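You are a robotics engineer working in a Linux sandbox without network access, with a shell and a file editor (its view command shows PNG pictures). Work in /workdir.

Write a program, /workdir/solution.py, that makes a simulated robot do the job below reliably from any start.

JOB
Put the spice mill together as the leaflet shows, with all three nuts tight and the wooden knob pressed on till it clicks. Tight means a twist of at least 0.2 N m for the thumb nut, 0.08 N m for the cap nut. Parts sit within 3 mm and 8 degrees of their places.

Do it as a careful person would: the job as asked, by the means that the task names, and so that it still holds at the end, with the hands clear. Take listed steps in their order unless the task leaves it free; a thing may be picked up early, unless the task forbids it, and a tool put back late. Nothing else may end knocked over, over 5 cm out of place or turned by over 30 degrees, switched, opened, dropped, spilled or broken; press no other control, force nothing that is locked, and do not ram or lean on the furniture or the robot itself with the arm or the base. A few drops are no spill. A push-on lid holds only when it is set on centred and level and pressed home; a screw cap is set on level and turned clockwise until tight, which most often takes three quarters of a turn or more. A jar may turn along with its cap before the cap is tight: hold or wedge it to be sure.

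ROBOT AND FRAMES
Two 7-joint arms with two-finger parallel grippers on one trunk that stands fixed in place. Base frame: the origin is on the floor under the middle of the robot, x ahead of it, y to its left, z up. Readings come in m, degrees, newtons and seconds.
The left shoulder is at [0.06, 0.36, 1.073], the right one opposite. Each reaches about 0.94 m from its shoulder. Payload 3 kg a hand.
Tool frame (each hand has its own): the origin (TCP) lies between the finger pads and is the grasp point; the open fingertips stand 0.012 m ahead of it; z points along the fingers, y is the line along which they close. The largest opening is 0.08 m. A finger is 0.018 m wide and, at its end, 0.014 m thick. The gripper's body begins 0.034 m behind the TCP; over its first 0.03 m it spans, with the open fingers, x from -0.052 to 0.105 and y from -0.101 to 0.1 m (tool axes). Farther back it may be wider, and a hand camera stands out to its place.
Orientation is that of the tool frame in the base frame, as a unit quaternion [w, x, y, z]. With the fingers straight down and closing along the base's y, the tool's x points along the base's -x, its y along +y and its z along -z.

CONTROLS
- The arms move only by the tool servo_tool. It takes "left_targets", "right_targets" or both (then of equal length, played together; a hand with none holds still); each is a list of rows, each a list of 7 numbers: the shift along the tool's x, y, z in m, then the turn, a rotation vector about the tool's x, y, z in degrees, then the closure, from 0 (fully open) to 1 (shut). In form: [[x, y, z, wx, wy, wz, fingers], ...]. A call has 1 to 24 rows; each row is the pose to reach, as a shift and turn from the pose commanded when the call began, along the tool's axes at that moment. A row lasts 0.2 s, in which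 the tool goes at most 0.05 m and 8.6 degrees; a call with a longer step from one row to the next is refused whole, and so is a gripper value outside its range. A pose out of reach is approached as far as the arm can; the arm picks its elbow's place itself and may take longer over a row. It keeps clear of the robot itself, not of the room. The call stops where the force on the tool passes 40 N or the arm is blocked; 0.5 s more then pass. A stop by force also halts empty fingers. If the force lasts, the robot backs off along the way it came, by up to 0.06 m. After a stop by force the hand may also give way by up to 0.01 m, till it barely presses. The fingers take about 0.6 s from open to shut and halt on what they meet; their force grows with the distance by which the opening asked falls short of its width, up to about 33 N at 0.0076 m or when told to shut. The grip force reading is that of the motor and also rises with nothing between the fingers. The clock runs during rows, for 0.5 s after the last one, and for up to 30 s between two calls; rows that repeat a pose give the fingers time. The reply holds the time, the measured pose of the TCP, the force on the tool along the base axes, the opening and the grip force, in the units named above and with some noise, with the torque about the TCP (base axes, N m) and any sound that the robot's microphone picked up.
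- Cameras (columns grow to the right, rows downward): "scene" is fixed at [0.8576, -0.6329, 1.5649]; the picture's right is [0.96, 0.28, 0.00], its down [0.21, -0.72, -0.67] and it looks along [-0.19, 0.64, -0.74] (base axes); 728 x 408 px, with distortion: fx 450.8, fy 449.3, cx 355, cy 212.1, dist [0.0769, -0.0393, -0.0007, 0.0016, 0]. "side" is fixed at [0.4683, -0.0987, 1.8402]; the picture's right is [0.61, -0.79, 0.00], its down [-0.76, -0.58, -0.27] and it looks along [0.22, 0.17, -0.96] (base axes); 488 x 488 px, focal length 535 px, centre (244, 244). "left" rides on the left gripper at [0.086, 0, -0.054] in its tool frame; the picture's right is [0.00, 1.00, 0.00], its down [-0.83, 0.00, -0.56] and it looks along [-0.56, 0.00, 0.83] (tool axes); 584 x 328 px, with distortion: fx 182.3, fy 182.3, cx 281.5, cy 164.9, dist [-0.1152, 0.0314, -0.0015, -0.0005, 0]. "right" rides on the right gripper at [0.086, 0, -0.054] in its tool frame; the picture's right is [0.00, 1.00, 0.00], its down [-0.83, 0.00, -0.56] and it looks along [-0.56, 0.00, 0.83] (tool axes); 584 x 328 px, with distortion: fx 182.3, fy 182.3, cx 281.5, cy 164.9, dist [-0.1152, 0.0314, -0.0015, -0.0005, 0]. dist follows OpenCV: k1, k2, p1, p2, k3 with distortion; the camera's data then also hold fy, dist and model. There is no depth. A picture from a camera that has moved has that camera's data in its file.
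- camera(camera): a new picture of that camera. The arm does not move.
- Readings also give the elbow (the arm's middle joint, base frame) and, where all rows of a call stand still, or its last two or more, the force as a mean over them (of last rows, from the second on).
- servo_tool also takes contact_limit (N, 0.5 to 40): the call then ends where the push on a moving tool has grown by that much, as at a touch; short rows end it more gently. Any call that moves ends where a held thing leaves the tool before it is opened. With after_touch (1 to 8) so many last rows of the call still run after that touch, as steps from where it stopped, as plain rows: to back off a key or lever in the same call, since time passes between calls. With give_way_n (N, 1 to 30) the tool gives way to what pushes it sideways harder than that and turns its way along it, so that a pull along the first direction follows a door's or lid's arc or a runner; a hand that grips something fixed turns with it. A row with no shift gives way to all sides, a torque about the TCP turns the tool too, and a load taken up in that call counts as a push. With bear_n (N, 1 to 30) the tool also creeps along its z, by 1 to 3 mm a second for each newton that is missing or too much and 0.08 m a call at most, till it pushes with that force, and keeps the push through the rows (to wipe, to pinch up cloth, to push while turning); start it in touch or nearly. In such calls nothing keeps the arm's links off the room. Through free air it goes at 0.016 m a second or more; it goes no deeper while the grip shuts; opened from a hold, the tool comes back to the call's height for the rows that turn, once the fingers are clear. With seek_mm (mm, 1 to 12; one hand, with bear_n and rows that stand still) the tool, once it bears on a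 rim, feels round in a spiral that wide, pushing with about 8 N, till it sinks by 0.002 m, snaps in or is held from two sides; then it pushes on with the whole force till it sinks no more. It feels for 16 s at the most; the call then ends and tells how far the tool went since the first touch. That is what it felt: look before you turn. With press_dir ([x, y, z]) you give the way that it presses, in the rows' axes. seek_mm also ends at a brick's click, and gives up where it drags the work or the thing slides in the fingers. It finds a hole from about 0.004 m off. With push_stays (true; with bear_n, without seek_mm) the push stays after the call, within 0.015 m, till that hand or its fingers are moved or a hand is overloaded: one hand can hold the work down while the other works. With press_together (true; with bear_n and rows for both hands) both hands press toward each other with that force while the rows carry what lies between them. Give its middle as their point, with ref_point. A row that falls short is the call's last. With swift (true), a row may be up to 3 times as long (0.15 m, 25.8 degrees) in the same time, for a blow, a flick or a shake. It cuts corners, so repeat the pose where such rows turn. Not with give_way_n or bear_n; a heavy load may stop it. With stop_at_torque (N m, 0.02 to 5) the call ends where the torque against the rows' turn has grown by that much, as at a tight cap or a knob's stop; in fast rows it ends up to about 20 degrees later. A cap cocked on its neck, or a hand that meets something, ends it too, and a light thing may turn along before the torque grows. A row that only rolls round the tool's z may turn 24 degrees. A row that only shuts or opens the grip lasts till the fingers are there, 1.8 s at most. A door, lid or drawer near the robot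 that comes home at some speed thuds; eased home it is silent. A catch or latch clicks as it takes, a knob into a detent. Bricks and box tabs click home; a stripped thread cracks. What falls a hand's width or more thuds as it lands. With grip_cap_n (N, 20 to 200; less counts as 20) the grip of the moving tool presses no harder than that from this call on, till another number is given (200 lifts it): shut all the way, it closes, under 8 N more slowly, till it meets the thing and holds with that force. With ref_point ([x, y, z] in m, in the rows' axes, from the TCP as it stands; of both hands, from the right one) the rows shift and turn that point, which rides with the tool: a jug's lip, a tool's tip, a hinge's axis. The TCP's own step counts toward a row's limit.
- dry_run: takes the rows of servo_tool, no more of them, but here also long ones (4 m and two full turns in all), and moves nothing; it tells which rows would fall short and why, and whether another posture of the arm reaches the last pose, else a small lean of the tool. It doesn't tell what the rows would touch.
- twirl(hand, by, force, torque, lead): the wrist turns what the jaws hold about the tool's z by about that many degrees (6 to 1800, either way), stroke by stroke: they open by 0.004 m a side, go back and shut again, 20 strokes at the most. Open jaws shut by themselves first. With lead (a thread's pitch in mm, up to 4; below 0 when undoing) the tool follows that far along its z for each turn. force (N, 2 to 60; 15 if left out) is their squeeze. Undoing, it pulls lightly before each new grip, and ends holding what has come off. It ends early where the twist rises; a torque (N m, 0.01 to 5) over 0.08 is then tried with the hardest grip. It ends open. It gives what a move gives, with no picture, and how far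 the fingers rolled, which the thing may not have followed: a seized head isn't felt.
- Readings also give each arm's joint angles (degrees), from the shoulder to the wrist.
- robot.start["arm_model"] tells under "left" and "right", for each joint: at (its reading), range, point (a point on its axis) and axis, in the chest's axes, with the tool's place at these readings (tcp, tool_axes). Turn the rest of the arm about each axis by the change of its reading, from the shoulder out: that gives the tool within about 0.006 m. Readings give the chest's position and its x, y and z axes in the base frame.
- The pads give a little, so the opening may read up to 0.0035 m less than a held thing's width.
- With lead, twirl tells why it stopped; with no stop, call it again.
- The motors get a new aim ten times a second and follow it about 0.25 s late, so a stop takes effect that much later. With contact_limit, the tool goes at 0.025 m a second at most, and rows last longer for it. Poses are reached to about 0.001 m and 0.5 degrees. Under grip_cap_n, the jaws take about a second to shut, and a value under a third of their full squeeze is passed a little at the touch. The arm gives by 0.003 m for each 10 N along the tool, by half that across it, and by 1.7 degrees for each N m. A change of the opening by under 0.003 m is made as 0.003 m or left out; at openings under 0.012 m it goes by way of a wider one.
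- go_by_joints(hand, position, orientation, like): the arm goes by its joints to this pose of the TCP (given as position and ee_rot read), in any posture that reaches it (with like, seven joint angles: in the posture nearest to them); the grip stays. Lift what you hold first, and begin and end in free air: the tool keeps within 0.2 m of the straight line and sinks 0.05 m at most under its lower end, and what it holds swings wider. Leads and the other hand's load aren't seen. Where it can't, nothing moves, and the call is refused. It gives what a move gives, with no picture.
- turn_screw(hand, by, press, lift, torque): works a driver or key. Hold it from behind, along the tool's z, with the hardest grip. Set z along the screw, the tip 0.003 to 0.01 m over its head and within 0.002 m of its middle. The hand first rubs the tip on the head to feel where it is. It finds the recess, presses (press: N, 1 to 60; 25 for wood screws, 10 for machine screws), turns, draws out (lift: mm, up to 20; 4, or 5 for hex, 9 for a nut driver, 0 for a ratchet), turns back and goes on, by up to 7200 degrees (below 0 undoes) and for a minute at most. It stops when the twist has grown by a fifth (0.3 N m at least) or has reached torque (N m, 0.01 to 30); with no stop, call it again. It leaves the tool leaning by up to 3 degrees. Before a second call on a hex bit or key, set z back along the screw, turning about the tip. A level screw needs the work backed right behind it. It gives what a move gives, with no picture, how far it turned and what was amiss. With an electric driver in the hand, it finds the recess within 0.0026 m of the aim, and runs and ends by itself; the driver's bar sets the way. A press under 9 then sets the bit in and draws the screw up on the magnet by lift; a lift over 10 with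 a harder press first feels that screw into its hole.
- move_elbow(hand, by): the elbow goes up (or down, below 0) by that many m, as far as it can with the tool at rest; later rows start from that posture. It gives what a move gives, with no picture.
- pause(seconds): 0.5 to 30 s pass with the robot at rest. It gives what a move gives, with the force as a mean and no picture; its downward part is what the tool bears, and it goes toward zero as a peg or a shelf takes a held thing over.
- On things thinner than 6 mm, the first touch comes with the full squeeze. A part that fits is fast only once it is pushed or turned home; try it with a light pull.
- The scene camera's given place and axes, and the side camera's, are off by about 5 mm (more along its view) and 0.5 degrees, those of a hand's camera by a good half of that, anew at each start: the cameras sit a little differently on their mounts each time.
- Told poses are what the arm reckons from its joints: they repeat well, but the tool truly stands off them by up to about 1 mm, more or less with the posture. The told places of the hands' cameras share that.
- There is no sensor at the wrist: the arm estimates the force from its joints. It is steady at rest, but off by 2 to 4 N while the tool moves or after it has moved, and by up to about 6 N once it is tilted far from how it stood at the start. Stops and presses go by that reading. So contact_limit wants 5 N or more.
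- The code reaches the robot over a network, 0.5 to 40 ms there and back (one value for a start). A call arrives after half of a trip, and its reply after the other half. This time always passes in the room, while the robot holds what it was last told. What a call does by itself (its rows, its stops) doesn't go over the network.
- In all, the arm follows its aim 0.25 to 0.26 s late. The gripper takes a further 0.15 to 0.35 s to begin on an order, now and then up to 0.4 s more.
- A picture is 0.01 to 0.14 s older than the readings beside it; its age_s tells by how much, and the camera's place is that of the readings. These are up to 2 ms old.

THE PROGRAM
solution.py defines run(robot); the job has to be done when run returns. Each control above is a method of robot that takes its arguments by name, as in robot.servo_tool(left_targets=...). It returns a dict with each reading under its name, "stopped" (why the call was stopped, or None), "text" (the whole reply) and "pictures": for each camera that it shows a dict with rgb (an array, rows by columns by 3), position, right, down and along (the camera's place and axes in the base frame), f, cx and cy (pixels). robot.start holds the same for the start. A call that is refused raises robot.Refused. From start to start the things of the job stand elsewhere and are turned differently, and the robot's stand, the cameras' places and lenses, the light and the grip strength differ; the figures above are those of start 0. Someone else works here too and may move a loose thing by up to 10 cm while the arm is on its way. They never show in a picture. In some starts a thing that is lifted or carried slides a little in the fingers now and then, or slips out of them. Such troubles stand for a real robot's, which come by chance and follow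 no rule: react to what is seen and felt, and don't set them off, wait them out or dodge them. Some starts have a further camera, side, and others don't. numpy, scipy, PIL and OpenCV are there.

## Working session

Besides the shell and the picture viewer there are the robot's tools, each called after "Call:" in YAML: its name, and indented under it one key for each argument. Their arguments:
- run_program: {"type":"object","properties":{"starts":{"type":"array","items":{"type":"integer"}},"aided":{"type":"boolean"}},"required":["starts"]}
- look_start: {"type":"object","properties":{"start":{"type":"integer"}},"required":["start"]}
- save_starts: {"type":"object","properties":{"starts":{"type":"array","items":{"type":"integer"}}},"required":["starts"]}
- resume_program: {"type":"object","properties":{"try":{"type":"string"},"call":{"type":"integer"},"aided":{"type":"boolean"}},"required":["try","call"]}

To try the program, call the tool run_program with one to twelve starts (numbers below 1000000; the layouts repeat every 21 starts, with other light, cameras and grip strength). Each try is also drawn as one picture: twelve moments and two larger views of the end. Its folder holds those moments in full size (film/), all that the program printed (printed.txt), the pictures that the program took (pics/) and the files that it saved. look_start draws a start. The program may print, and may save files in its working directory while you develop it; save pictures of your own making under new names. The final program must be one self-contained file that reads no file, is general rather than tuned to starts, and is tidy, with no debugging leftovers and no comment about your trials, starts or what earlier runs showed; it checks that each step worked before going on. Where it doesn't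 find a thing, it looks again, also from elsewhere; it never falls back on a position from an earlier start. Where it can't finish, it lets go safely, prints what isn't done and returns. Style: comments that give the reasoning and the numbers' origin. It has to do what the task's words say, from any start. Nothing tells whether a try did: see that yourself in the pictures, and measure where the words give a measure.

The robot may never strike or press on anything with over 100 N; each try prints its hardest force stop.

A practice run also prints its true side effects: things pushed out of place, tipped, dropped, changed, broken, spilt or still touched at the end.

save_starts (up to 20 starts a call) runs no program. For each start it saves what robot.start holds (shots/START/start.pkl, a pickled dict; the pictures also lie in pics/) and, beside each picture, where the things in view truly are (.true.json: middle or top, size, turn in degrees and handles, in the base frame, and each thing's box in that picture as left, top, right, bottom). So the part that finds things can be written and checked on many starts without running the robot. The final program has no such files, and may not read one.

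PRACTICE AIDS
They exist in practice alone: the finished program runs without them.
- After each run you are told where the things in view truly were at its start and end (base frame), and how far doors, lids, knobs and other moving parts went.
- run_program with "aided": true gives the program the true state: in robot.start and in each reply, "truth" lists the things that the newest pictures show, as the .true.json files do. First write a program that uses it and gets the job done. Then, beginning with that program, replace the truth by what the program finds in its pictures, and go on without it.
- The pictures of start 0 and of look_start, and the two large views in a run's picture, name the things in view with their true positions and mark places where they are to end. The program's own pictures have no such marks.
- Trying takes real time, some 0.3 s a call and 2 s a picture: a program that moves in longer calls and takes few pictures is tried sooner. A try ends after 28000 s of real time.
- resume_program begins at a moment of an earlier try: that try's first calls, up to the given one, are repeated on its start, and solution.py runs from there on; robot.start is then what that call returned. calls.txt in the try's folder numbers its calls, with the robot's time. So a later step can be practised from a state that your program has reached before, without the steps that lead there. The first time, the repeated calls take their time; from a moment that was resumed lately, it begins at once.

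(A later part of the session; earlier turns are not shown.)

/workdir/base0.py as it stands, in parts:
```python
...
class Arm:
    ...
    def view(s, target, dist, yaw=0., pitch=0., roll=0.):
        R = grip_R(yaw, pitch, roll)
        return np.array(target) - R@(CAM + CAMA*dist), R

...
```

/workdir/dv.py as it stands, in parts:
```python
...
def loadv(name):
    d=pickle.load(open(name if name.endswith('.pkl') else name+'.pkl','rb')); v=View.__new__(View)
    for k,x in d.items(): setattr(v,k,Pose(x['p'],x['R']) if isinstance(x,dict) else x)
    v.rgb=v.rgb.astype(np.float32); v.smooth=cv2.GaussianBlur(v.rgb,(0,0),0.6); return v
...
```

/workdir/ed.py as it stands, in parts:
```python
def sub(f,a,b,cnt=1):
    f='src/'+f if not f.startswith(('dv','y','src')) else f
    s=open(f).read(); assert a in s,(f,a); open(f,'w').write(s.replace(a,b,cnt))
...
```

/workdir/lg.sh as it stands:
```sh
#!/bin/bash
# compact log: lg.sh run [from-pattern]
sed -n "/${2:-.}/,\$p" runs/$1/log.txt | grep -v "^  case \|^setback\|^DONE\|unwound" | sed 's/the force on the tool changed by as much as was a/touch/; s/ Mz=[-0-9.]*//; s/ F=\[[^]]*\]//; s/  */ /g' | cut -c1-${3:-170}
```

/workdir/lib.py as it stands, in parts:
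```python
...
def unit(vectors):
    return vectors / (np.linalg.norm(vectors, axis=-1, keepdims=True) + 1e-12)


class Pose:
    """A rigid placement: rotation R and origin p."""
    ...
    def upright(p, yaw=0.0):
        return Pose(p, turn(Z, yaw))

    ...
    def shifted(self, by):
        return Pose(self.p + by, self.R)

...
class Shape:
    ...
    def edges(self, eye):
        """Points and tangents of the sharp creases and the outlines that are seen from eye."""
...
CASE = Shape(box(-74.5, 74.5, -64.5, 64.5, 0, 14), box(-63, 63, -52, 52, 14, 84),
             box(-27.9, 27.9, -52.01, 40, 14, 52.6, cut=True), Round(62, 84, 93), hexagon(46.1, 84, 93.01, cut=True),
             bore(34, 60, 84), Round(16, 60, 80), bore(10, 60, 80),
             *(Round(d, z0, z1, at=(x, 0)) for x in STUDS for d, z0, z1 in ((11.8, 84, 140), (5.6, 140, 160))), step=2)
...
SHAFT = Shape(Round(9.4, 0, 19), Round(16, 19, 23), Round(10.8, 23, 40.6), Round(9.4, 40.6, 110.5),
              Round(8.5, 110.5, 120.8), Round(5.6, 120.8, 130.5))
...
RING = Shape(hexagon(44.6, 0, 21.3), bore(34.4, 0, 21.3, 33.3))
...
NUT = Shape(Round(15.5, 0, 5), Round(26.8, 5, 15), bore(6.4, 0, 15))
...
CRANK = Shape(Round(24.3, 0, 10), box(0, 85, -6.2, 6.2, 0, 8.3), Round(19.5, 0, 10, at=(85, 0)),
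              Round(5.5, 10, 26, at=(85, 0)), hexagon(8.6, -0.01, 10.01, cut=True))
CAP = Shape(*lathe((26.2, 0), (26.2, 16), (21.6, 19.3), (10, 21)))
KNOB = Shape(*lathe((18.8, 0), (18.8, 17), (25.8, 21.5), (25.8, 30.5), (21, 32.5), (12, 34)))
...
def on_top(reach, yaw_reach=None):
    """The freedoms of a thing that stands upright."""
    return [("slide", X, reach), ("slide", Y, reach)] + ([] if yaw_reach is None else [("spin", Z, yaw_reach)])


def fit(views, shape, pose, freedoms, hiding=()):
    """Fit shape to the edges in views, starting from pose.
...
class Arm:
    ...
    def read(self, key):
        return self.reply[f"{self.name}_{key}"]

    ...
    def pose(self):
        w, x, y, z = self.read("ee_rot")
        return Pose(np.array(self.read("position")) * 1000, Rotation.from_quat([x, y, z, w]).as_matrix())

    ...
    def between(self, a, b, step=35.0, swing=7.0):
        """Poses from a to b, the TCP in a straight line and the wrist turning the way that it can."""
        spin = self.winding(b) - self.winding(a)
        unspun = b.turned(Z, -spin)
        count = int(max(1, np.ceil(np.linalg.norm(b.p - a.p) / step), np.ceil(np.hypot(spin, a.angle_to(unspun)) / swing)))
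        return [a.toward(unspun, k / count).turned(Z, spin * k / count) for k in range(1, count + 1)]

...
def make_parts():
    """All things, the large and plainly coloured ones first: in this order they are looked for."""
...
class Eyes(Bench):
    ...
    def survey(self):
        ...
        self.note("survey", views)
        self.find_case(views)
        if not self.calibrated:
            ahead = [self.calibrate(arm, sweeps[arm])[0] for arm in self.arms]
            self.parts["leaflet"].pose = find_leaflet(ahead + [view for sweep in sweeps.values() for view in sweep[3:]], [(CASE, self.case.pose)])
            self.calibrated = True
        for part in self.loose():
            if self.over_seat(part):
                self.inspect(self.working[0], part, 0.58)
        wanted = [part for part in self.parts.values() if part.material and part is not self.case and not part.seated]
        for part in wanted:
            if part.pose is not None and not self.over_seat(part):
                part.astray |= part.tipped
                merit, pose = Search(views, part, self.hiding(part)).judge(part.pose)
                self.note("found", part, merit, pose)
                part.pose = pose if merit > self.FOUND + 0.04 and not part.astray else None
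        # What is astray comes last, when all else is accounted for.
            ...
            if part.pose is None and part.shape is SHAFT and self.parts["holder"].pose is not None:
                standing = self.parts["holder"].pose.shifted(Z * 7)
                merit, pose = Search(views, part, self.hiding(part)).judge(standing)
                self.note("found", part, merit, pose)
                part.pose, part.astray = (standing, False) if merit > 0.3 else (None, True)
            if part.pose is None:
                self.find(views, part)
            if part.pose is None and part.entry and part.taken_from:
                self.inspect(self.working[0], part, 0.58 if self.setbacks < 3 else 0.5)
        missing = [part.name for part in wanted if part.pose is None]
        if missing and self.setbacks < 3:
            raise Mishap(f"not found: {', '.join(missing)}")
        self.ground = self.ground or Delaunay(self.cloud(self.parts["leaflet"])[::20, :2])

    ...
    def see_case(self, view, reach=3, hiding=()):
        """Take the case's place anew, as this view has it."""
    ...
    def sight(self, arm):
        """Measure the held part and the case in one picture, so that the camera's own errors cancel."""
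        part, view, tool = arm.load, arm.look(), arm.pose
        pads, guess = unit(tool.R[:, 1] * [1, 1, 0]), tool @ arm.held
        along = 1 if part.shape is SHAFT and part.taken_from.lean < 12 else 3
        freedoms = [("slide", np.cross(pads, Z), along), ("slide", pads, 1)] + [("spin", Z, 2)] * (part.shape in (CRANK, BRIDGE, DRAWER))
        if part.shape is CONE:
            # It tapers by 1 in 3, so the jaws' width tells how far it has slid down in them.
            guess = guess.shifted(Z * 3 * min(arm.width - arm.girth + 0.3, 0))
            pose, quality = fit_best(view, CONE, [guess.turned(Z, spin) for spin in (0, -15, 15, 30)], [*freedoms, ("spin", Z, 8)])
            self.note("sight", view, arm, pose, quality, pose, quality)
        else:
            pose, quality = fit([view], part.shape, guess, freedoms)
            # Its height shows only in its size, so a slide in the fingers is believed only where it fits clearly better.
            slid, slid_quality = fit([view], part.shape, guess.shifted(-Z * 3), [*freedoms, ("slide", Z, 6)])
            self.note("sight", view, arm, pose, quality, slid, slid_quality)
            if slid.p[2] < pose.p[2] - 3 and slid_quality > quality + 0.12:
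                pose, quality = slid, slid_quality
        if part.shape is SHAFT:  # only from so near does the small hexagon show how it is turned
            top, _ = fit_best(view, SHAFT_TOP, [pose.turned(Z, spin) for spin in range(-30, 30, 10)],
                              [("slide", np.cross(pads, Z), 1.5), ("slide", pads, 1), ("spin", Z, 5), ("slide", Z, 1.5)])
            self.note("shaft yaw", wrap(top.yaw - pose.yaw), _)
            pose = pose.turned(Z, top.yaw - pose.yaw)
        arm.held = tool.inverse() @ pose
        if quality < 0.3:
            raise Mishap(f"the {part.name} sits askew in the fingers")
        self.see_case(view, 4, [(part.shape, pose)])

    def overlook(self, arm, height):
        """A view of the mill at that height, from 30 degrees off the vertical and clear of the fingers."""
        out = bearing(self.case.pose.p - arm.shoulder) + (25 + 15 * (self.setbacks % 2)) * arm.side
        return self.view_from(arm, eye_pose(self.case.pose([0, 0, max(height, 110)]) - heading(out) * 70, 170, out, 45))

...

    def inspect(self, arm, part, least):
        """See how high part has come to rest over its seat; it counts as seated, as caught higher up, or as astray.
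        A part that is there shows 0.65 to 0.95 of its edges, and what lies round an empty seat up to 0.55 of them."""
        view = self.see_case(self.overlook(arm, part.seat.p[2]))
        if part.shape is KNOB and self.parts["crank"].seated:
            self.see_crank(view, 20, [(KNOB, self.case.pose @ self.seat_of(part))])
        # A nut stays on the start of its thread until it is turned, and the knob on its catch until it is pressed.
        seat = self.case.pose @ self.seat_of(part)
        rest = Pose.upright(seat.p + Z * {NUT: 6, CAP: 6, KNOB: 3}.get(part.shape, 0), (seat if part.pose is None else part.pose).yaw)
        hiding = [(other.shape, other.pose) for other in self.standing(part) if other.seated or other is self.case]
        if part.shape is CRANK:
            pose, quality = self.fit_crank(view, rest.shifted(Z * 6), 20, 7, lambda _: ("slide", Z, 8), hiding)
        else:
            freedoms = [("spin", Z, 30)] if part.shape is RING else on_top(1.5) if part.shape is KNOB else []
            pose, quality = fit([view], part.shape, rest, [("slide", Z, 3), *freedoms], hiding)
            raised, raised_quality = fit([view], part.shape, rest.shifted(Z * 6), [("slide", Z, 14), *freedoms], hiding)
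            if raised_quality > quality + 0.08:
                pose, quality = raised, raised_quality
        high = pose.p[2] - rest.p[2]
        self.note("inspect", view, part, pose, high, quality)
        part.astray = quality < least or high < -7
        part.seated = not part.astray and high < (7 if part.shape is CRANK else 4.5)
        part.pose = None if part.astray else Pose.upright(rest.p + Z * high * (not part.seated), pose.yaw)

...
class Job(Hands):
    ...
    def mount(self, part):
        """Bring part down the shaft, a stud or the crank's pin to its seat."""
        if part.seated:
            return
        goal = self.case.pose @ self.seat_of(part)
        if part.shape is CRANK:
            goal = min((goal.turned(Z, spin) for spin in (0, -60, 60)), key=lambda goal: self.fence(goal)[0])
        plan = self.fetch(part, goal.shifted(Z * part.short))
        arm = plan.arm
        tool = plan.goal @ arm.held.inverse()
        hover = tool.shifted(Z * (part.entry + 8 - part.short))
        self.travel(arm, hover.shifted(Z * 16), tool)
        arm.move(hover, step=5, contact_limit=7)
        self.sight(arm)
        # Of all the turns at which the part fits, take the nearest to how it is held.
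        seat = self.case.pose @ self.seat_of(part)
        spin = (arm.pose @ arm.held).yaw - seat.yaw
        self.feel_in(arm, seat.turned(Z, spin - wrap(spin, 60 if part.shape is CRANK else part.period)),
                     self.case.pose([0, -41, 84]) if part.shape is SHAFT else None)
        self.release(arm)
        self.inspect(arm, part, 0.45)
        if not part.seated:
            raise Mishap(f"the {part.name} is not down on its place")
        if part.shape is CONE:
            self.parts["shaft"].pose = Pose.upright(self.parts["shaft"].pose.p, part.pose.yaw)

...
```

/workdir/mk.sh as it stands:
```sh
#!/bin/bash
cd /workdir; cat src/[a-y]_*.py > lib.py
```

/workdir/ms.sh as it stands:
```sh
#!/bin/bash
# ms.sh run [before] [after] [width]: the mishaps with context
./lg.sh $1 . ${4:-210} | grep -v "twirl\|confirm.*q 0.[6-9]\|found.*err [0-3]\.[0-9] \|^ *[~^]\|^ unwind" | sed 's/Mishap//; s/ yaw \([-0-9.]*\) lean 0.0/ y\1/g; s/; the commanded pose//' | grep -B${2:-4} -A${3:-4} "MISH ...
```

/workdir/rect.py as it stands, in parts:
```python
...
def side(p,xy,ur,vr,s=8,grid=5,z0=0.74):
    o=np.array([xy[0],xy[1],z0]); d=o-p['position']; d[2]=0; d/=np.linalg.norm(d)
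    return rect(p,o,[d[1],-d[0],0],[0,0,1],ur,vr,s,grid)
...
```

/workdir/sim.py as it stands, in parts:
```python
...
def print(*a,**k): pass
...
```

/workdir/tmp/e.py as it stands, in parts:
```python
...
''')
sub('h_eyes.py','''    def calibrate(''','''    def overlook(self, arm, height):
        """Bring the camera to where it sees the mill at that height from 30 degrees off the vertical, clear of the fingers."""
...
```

```bash
cd /workdir && for s in 145 138 153; do echo == $s; ./ms.sh 040_start$s 4 1 170; done 2>&1 | head -70
```

```text
== 145
 grasped t=134 p=[670.9 231.9 770. ] w=59.5 g=36.9 59
 !! left <genexpr><play<<genexpr><move<follow<go t=140 p=[656.6 158. 975.5] w=59.5 g=36.6 {'left hand out of reach, approached as far as the arm can': 'row 4 (row 4: join
 !! left <genexpr><play<<genexpr><move<follow<go t=140 p=[656.6 158. 976.6] w=59.5 g=37.1 {'left hand out of reach, approached as far as the arm can': 'row 1 (row 1: join
 !! left <genexpr><play<<genexpr><move<follow<go t=141 p=[654.7 153.7 976.4] w=59.5 g=37.0 {'left hand out of reach, approached as far as the arm can': 'row 1 (row 1: joi
MISHAP ('the left arm fell short') ["t=141 p=[654.7 153.7 976.4] w=59.5 g=37.0 {'left hand out of reach, approached as far as the arm can': 'row 1 (row 1: joint 5, 
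 truth drawer [660.5 154.7 946. ] tilt 1 | in case [-107.3 -50.6 206. ] -19
== 138
 #14 examined ring 0.27 [756.1 340.2 762.3] yaw -131.6 lean 90.0[err [ 20. -44.8 12.3] tilt 0]
 #15 examined ring 0.35 [954.9 -96.9 740. ] y-1.9[err [ 225.9 -473.9 0.7] tilt 0]
 #18 examined ring 0.48 [728.6 375.8 740. ] y28.9[err [-0.4 -1.2 0.7] tilt 0]
 found ring 0.09 None
MISHAP ('not found: ring') ['t=157 p=[732.2 287. 809.4] w=80.0 g=0.0 ']
#29 survey t=206 cpu=48 {}
== 153
mount right [-0.01 -1.23 -1.69] [-0.2 0.49 -0.35] [776.6 89.7 740. ] y-89.4 0.93
 truth case [777. 89. 740.] tilt 0 | in case [0. 0. 0.] 0
plan drawer at [634. 218.7 740. ] y-84.8: right cost 1.9 tilt 45->45 wind 5->1 goal [710.7 89. 754. ] y-89.4 t=76
 #21 confirm drawer moved [11. 4.7] 2.1 lean 0 q 0.04
MISHAP ('the drawer is not where it was') ['t=96 p=[628.8 218.7 818.7] w=75.0 g=0.0 ']
#23 survey t=134 cpu=21 {}
--
 drag t=359 p=[ 835.6 -115.7 766. ] w=0.0 g=29.6 bridge [-23.49 -8.55 0. ] [-22.02 -7.8 1. ]
 #107 examined bridge 0.92 [ 835. -107.1 740. ] y75.6[err [1. 0.9 0. ] tilt 0]
plan bridge at [ 835. -107.1 740. ] y75.6: None
plan bridge at [ 835. -107.1 740. ] y75.6: right cost 12.4 tilt 10->10 wind -104->-124 goal [630. 115. 740.] y55.6 t=369
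MISHAP ('the fingers did not get down to the bridge') ['t=396 p=[ 827.8 -133.9 770.1] w=42.0 g=0.0 touch ']
#113 survey t=431 cpu=61 {}
--
plan bridge at [ 834.9 -107.1 740. ] y75.6: None
plan bridge at [ 834.9 -107.1 740. ] y75.6: right cost 7.1 tilt 10->10 wind -104->-124 goal [630. 115. 740.] y55.6 t=431
 #128 confirm bridge moved [-0.4 0.1] 0.1 lean 0 q 1.00
 grasped t=454 p=[ 828.1 -133.4 756.1] w=25.6 g=38.8 26
MISHAP ('the right arm was held up on its way, or lost its load') ['t=458 p=[ 828.6 -133.6 861.8] w=0.0 g=27.6 the held thing left the tool ']
 truth bridge [ 834. -119. 740.] tilt 0 | in case [208. 57. 0.] -15
```

```bash
cd /workdir && sed -n 36,78p runs/040_start129/log.txt | cut -c1-170; for p in shaft cone ring hopper bridge bush "thumb nut" spacer crank "cap nut" knob; do echo -n "$p: "; grep -h "inspect $p high" runs/039*/log.txt runs/040*/log.txt | sed 's/.*high \([-0-9.]*\).*/\1/' | sort -n | tr '\n' ' '; echo; done
```

```text
    truth drawer [693.   83.2 754. ] tilt 0 | in case [  0.2 -51.8  14. ] 0
plan shaft at [857.5 214.5 747. ] yaw 5.9 lean 0.0: left cost 0.7 tilt 35->35 wind 26->15 goal [742.8  70.9 800.5] yaw -4.6 lean 0.0 t=137
  #34 confirm shaft moved [ 0.9 -0.1] 0.0 lean 0 q 0.75
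  #35 confirm shaft moved [1.3 0.2] 0.0 lean 0 q 0.76
  #36 confirm shaft moved [0.4 0. ] 0.0 lean 0 q 0.73
  grasped t=158 p=[860.  214.5 847.1] F=[-1.4 -1.  -1.2] Mz=0.11 w=9.2 g=33.0   9.4
  #38 sight shaft moved [ 0.5 -0.6  0. ] 0.0 q 0.72 | slid [-0.4 -0.7 -4.6] q 0.75 w=9.0
  shaft yaw -40.18 0.64
  case [ 0.   -0.81  0.  ] -0.03 0.93
  insert t=172 p=[742.7  70.4 920.2] F=[-1.1 -0.4 -0.3] Mz=0.05 w=9.0 g=32.2  the force on the tool changed by as much as was a  shaft 19.6 [0. 0. 0.] 0
  gauge t=180 p=[703.7  80.5 924.3] F=[-0.8 -0.3  0.3] Mz=0.15 w=9.0 g=32.5  the force on the tool changed by as much as was a  0.2
  insert t=187 p=[742.6  70.  920.2] F=[ 0.2  0.  -1.2] Mz=0.17 w=9.0 g=33.1  the force on the tool changed by as much as was a  shaft 19.4 [0. 0. 0.] 0
  insert t=191 p=[743.4  70.6 920.1] F=[-0.7 -1.  -1.1] Mz=0.28 w=9.0 g=33.1  the force on the tool changed by as much as was a  shaft 19.3 [0.78 0.45 0.  ] 0
  insert t=196 p=[741.8  71.2 920.2] F=[-1.7 -0.2 -0.5] Mz=0.12 w=9.0 g=33.1  the force on the tool changed by as much as was a  shaft 19.4 [0.  0.9 0. ] 0
  insert t=201 p=[741.4  70.4 920.4] F=[-1.3 -0.6 -0.1] Mz=0.31 w=9.0 g=32.9  the force on the tool changed by as much as was a  shaft 19.6 [-0.78  0.45  0.  ] 0
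  insert t=206 p=[741.7  68.9 920.2] F=[-1.7  0.2 -0.4] Mz=0.06 w=9.0 g=33.4  the force on the tool changed by as much as was a  shaft 19.4 [-0.78 -0.45  0.  ] 0
  insert t=211 p=[742.6  69.3 920.3] F=[-0.2  0.  -0.5] Mz=0.14 w=9.0 g=33.0  the force on the tool changed by as much as was a  shaft 19.5 [-0.  -0.9  0. ] 0
  insert t=216 p=[743.4  69.8 920.2] F=[-1.1 -1.6 -1.7] Mz=0.31 w=9.0 g=32.8  the force on the tool changed by as much as was a  shaft 19.4 [ 0.78 -0.45  0.  ] 0
  insert t=221 p=[743.9  70.8 920. ] F=[-0.9 -0.7  0.1] Mz=0.18 w=9.0 g=32.7  the force on the tool changed by as much as was a  shaft 19.2 [1.56 0.9  0.  ] 0
  insert t=225 p=[743.7  71.9 920.1] F=[-0.2  0.5 -0.1] Mz=0.12 w=9.0 g=33.4  the force on the tool changed by as much as was a  shaft 19.3 [0.9  1.56 0.  ] 0
  insert t=230 p=[742.6  71.5 920.2] F=[-1.9  1.4  0.2] Mz=-0.12 w=9.0 g=33.1  the force on the tool changed by as much as was a  shaft 19.4 [0.  1.8 0. ] 0
  insert t=235 p=[742.   71.4 920.1] F=[-0.6  0.2 -0.5] Mz=0.18 w=9.0 g=33.0  the force on the tool changed by as much as was a  shaft 19.3 [-0.9   1.56  0.  ] 0
  insert t=240 p=[741.   71.8 920.2] F=[-1.8 -1.  -0.6] Mz=0.22 w=9.0 g=32.9  the force on the tool changed by as much as was a  shaft 19.4 [-1.56  0.9   0.  ] 0
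  insert t=245 p=[741.4  70.3 920.1] F=[-1.6  0.1 -0.5] Mz=0.17 w=9.0 g=33.1  the force on the tool changed by as much as was a  shaft 19.3 [-1.8  0.   0. ] 0
  insert t=250 p=[740.5  70.1 920.2] F=[-0.2  1.5  0.3] Mz=-0.10 w=9.0 g=32.9  the force on the tool changed by as much as was a  shaft 19.4 [-1.56 -0.9   0.  ] 0
  insert t=255 p=[741.8  69.6 920.1] F=[-0.6 -1.2  0.6] Mz=0.12 w=9.0 g=33.2  the force on the tool changed by as much as was a  shaft 19.3 [-0.9  -1.56  0.  ] 0
  insert t=260 p=[742.   68.6 920.1] F=[-1.8  0.8  0.7] Mz=0.13 w=9.0 g=33.1  the force on the tool changed by as much as was a  shaft 19.3 [-0.  -1.8  0. ] 0
  insert t=265 p=[743.5  68.8 920. ] F=[-1.1 -2.3  0.1] Mz=0.22 w=9.0 g=33.0  the force on the tool changed by as much as was a  shaft 19.2 [ 0.9  -1.56  0.  ] 0
  insert t=270 p=[744.1  68.8 920.2] F=[-0.7 -0.9  0.4] Mz=0.23 w=9.0 g=32.8  the force on the tool changed by as much as was a  shaft 19.4 [ 1.56 -0.9   0.  ] 0
  insert t=275 p=[743.6  70.2 920.2] F=[ 0.4  0.4 -0.2] Mz=0.07 w=9.0 g=33.0  the force on the tool changed by as much as was a  shaft 19.4 [ 1.8 -0.   0. ] 0
  insert t=279 p=[745.2  71.8 920. ] F=[-1.3 -0.1  0.2] Mz=0.14 w=9.0 g=33.1  the force on the tool changed by as much as was a  shaft 19.2 [2.34 1.35 0.  ] 0
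  insert t=284 p=[744.7  72.1 919.9] F=[-1.9 -0.6 -0.4] Mz=0.12 w=9.0 g=32.6  the force on the tool changed by as much as was a  shaft 19.1 [1.74 2.07 0.  ] 0
  insert t=289 p=[743.1  72.9 920.1] F=[-1.4 -0.6  0.5] Mz=0.27 w=9.0 g=32.9  the force on the tool changed by as much as was a  shaft 19.3 [0.92 2.54 0.  ] 0
  insert t=294 p=[742.5  73.1 920.1] F=[-0.8  0.  -0.9] Mz=0.08 w=9.0 g=33.1  the force on the tool changed by as much as was a  shaft 19.3 [0.  2.7 0. ] 0
  insert t=298 p=[741.7  72.6 920. ] F=[-1.4 -0.2 -1.1] Mz=0.11 w=9.0 g=32.9  the force on the tool changed by as much as was a  shaft 19.2 [-0.92  2.54  0.  ] 0
  insert t=303 p=[740.9  72.2 919.9] F=[ 0.2  0.1 -3.1] Mz=0.21 w=9.0 g=32.8  the force on the tool changed by as much as was a  shaft 19.1 [-1.74  2.07  0.  ] 0
  insert t=308 p=[740.5  71.6 920. ] F=[-0.8  0.2 -1.5] Mz=0.09 w=9.2 g=33.1  the force on the tool changed by as much as was a  shaft 19.2 [-2.34  1.35  0.  ] 0
  insert t=313 p=[739.8  71.2 919.6] F=[-1.   0.2 -0.9] Mz=-0.02 w=9.2 g=32.9  the force on the tool changed by as much as was a  shaft 18.8 [-2.66  0.47  0.  ] 0
  insert t=320 p=[739.7  70.3 902.5] F=[-2.6  1.3  0.6] Mz=0.08 w=9.2 g=33.2  the force on the tool changed by as much as was a  shaft 1.7 [-2.66 -0.47  0.  ] 0
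  case [-0.17 -0.17  0.  ] -0.1 0.9
  #72 inspect shaft high 3.4 lean 0 q 0.26
MISHAP Mishap('the shaft is not down on its place') ['t=326 p=[618.6  65.7 918.4] F=[-2.2  0.5 -1.3] Mz=0.02 w=15.1 g=0.1  ']
setback: the shaft is not down on its place
shaft: -1.1 -1.0 -0.9 -0.8 -0.6 -0.6 -0.5 -0.5 -0.4 -0.4 -0.4 -0.3 -0.3 -0.2 -0.2 -0.2 -0.2 -0.1 -0.1 -0.0 0.1 0.1 0.7 2.5 2.9 3.4 3.4 
cone: -2.5 -1.6 -1.5 -1.5 -1.4 -1.4 -1.3 -1.3 -1.3 -1.3 -1.3 -1.2 -1.2 -1.1 -1.1 -1.0 -1.0 -0.9 -0.9 -0.8 -0.8 -0.6 -0.4 -0.2 0.8 
ring: -9.6 -9.4 -5.8 -1.6 -1.1 -1.1 -0.9 -0.7 -0.6 -0.5 -0.3 -0.3 -0.3 -0.2 -0.2 -0.2 -0.1 -0.1 -0.1 0.1 0.1 0.2 0.3 0.3 0.4 0.4 0.7 2.0 9.2 11.3 
hopper: -0.9 -0.5 -0.5 -0.5 -0.4 -0.4 -0.4 -0.0 -0.0 0.3 0.3 0.3 0.5 0.5 0.6 0.7 0.9 1.1 1.2 1.3 1.4 1.4 2.1 
bridge: -1.0 -0.9 -0.7 -0.7 -0.5 -0.4 -0.4 -0.2 -0.1 0.2 0.3 0.3 0.5 0.6 0.8 0.9 0.9 1.1 1.1 1.2 1.2 1.5 1.5 
bush: -1.1 -0.9 -0.8 -0.7 -0.4 -0.1 1.2 1.4 1.6 1.6 1.7 1.8 1.8 1.8 1.9 1.9 1.9 2.3 2.3 2.6 3.0 3.4 
thumb nut: -0.4 -0.0 -0.0 0.1 0.1 0.1 0.2 0.2 0.2 0.2 0.3 0.3 0.4 0.4 0.4 0.6 0.6 0.7 0.7 0.8 1.1 1.9 
spacer: -0.1 -0.0 0.3 0.4 0.4 0.9 1.0 1.1 1.3 1.3 1.3 1.5 1.5 1.5 1.6 1.7 1.7 1.8 1.8 1.9 1.9 2.0 2.3 
crank: 1.0 1.1 1.4 2.0 2.1 2.1 2.5 2.6 2.7 2.8 3.0 3.1 3.2 3.4 3.5 3.5 4.4 4.5 4.7 4.8 5.3 5.4 
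cap nut: -0.7 -0.3 -0.3 0.0 0.4 0.4 0.7 0.8 0.8 0.9 1.0 1.0 1.2 1.2 1.2 1.3 1.4 1.5 1.5 1.6 1.7 1.8 1.8 2.1 2.1 2.2 
knob: -3.8 -3.7 -3.5 -3.2 -3.1 -2.9 -2.7 -2.3 -2.2 -2.0 -1.9 -1.8 -1.5 -1.5 -1.4 -1.4 -1.3 -1.2 -1.2 -0.8 -0.4 4.9 
```

```bash
cd /workdir && cat > e_.py <<'EOF'
from ed import *
sub('h_eyes.py','''        along = 1 if part.shape is SHAFT and part.taken_from.lean < 12 else 3
''','''        along = 1 if part.shape is SHAFT and part.taken_from.lean < 12 else 3  # its holder has told where it is
''')
between('h_eyes.py','    def inspect(','        view = self.see_case(self.overlook(arm, part.seat','''    def inspect(self, arm, part, expected=False):
        """See how high part has come to rest over its seat; it counts as seated, as caught higher up, or as astray.
        A part that is there shows two thirds or more of its edges. What lies round an empty seat shows up to 0.58
        of them, and the ring's hexagonal seat 0.78; that matters little if the part has just been put there."""
''')
sub('h_eyes.py','''            freedoms = [("spin", Z, 30)] if part.shape is RING else on_top(1.5) if part.shape is KNOB else []
''','''            # It has some play to the side. Along the line of sight, that can't be told from height.
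            freedoms = on_top(1.5) if part.shape is KNOB else [("slide", unit(np.cross(Z, rest.p - view.camera.p)), 1.5)]
            freedoms += [("spin", Z, 30)] * (part.shape is RING)
''')
sub('h_eyes.py','''        part.astray = quality < least or high < -7
        part.seated = not part.astray and high < (7 if part.shape is CRANK else 4.5)
''','''        part.astray = quality < (0.52 if expected else 0.8 if part.shape is RING else 0.62) or high < -7
        part.seated = not part.astray and high < {CRANK: 7, SHAFT: 2}.get(part.shape, 4.5)
''')
sub('h_eyes.py','self.inspect(self.working[0], part, 0.58)','self.inspect(self.working[0], part)')
sub('h_eyes.py','self.inspect(self.working[0], part, 0.58 if self.setbacks < 3 else 0.5)','self.inspect(self.working[0], part)')
sub('j_job.py','self.inspect(arm, part, 0.45)','self.inspect(arm, part, expected=True)')
EOF
python3 e_.py && ./mk.sh && grep -n "inspect" sim.py y5.py dv.py | cut -c1-200
cat > t39.py <<'EOF'
import sys,glob,time,re,collections
exec(open('lib.py').read()); exec(open('dv.py').read().split('import builtins')[0])
P=make_parts()
R=collections.defaultdict(list)
for d in sorted(glob.glob('runs/039*')+glob.glob('runs/04*')):
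    if d.endswith('040_start129'): continue
    seen={}; fs=sorted(glob.glob(d+'/v*_inspect_*.pkl')); prev=None
    cs=sorted(glob.glob(d+'/v*_sight_shaft.pkl')); m=loadv(cs[-1]).meta; C=Pose(m[3],m[4])
    for f in fs:
        v=loadv(f); n=v.meta[0]; pose=Pose(v.meta[1],v.meta[2])
        C,_=fit([v],CASE,C,on_top(3,2),[(P[k].shape,seen[k]) for k in seen])
        hid=[(CASE,C)]+[(P[k].shape,seen[k]) for k in seen if k!=n]
        if n not in('crank','knob'):
            part=P[n]; rest=Pose.upright(C(part.seat.p)+Z*{NUT:6,CAP:6}.get(part.shape,0),pose.yaw); side=unit(np.cross(Z,rest.p-v.camera.p))
            fr=[("slide",side,1.5)]+[("spin",Z,30)]*(part.shape is RING)
            p,q=fit([v],part.shape,rest,[("slide",Z,3),*fr],hid); p2,q2=fit([v],part.shape,rest.shifted(Z*6),[("slide",Z,14),*fr],hid)
            if q2>q+0.08: p,q=p2,q2
            R[n].append((p.p[2]-rest.p[2],q))
        seen[n]=pose
for k in R:
    a=np.array(R[k]); print(f"{k:18s}",np.sort(a[:,0]).round(1)[[0,1,2,len(a)//2,-3,-2,-1]],np.sort(a[:,1]).round(2)[:4])
EOF
python3 t39.py
```

```text
sim.py:108:    def inspect(self,arm,part,least):
dv.py:65:    elif what=='inspect':
dv.py:66:        v,p,pose,high,q=x; print(f"  #{n} inspect {p.name} high {high:.1f} lean {pose.lean:.0f} q {q:.2f}"); v.meta=(p.name,pose.p,pose.R); keep(v,f"v{n:03d}_inspect_{p.name}")
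shaft              [-1.1 -1.  -0.9 -0.3 -0.1  0.   0.6] [0.67 0.74 0.74 0.76]
cone               [-2.6 -1.6 -1.6 -1.2 -0.7 -0.6 -0.3] [0.71 0.72 0.72 0.75]
ring               [-1.6 -1.1 -1.1 -0.2  0.4  0.4  0.6] [0.84 0.91 0.91 0.92]
hopper             [-0.9 -0.5 -0.5  0.3  1.4  1.4  1.6] [0.81 0.88 0.88 0.89]
bridge             [-0.8 -0.7 -0.5  0.5  1.3  1.5  1.6] [0.86 0.89 0.9  0.92]
bush               [-1.1 -0.3  0.   1.7  2.6  3.   3.4] [0.81 0.86 0.87 0.88]
thumb nut          [-0.4 -0.1 -0.   0.3  0.9  1.1  2. ] [0.86 0.88 0.9  0.9 ]
second thumb nut   [-0.4 -0.4 -0.2  0.3  0.5  1.2  1.7] [0.84 0.85 0.89 0.89]
spacer             [-0.1  0.2  0.2  1.4  1.9  2.   2.2] [0.84 0.86 0.86 0.88]
cap nut            [-0.7 -0.3 -0.3  1.1  1.8  2.2  2.3] [0.76 0.89 0.9  0.9 ]
```

```bash
cd /workdir && sed -i 's/def inspect(self,arm,part,least):/def inspect(self,arm,part,expected=False):/' sim.py && sed -n 100,125p sim.py | cut -c1-200; cat y1.py; time python3 sim.py 0 0 0 3 2>&1 | tail -8 | cut -c1-200
```

```text
    def confirm(self,arm,part,reach):
        if part.seated: return
        if flat(self.robot.W[part.name].p-part.pose.p)>max(reach,3)+6: raise Mishap(f'{part.name} moved')
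        part.pose=self.noisy(part.name,0.3,0.3)
    def see_case(self,view,reach=3,hiding=()): self.move_case(self.noisy('case',0.2,0.1))
    def see_crank(self,*a): self.turn_crank(Pose.upright(self.parts['crank'].pose.p,self.robot.W['crank'].yaw))
    def sight(self,arm): pass
    def gauge(self,*a): pass
    def inspect(self,arm,part,expected=False):
        self.overlook(arm,part.seat.p[2]); part.pose=Pose.upright((self.case.pose@self.seat_of(part)).p,part.pose.yaw); part.seated=True; self.robot.W[part.name]=part.pose
    def set_aside(self,part,*a,**k):
        b=part.pose; r=Job.set_aside(self,part,*a,**k); self.robot.log.append(f'({part.name}>{show(part.pose) if r else None})'); return r
    def pick(self,part,plan):
        self.target,self.tw=part.name,plan.width; W=self.robot.W; rng=self.rng
        if part.name in self.shove:
            self.shove.remove(part.name); n='holder' if part.name=='shaft' else part.name
            for _ in range(200):
                P=W[n].shifted(heading(rng.uniform(0,360))*rng.uniform(30,100)).turned(Z,rng.normal(0,3))
                f=foot(n,P)
                if gapto(W,n,P)>10 and f[:,0].min()>560 and -410<f[:,1].min() and f[:,1].max()<540 and max(stretch(a.shoulder,Pose(P.p,pointing(0,35))) for a in self.arms)>0:
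                    self.robot.log.append(f'<{n} {show(W[n])} shoved {show(P)}>'); W[n]=P
                    if n=='holder': W['shaft']=P.shifted(Z*7)
                    break
        return Job.pick(self,part,plan)
Arm.look=lambda s:None
def one(s,seed,shoves,verbose=0,W=None):

main=run
import os
START=int(os.getcwd().split('start')[-1]) if 'start' in os.getcwd() else -1
def run(robot):
    AIDED[0]='truth' in robot.start
    print('cwd',os.getcwd())
    try: main(robot)
    except Exception: print(traceback.format_exc())
    builtins.print(open('log.txt').read().splitlines()[-1][:300], '| mishaps', open('log.txt').read().count('MISHAP'))
0/0 ok 30s 
3/0 ok 38s (bridge>None) (way bridge right 0 c1/1) (thumb nut>(630,160) y-34) (drag bridge right [-77. -64.])
real	1m9.152s
user	1m9.033s
sys	0m0.099s
```

```bash
cd /workdir && ./mk.sh && cat lib.py dv.py y1.py > solution.py && python3 -c "import solution"
```

```text
(no output)
```

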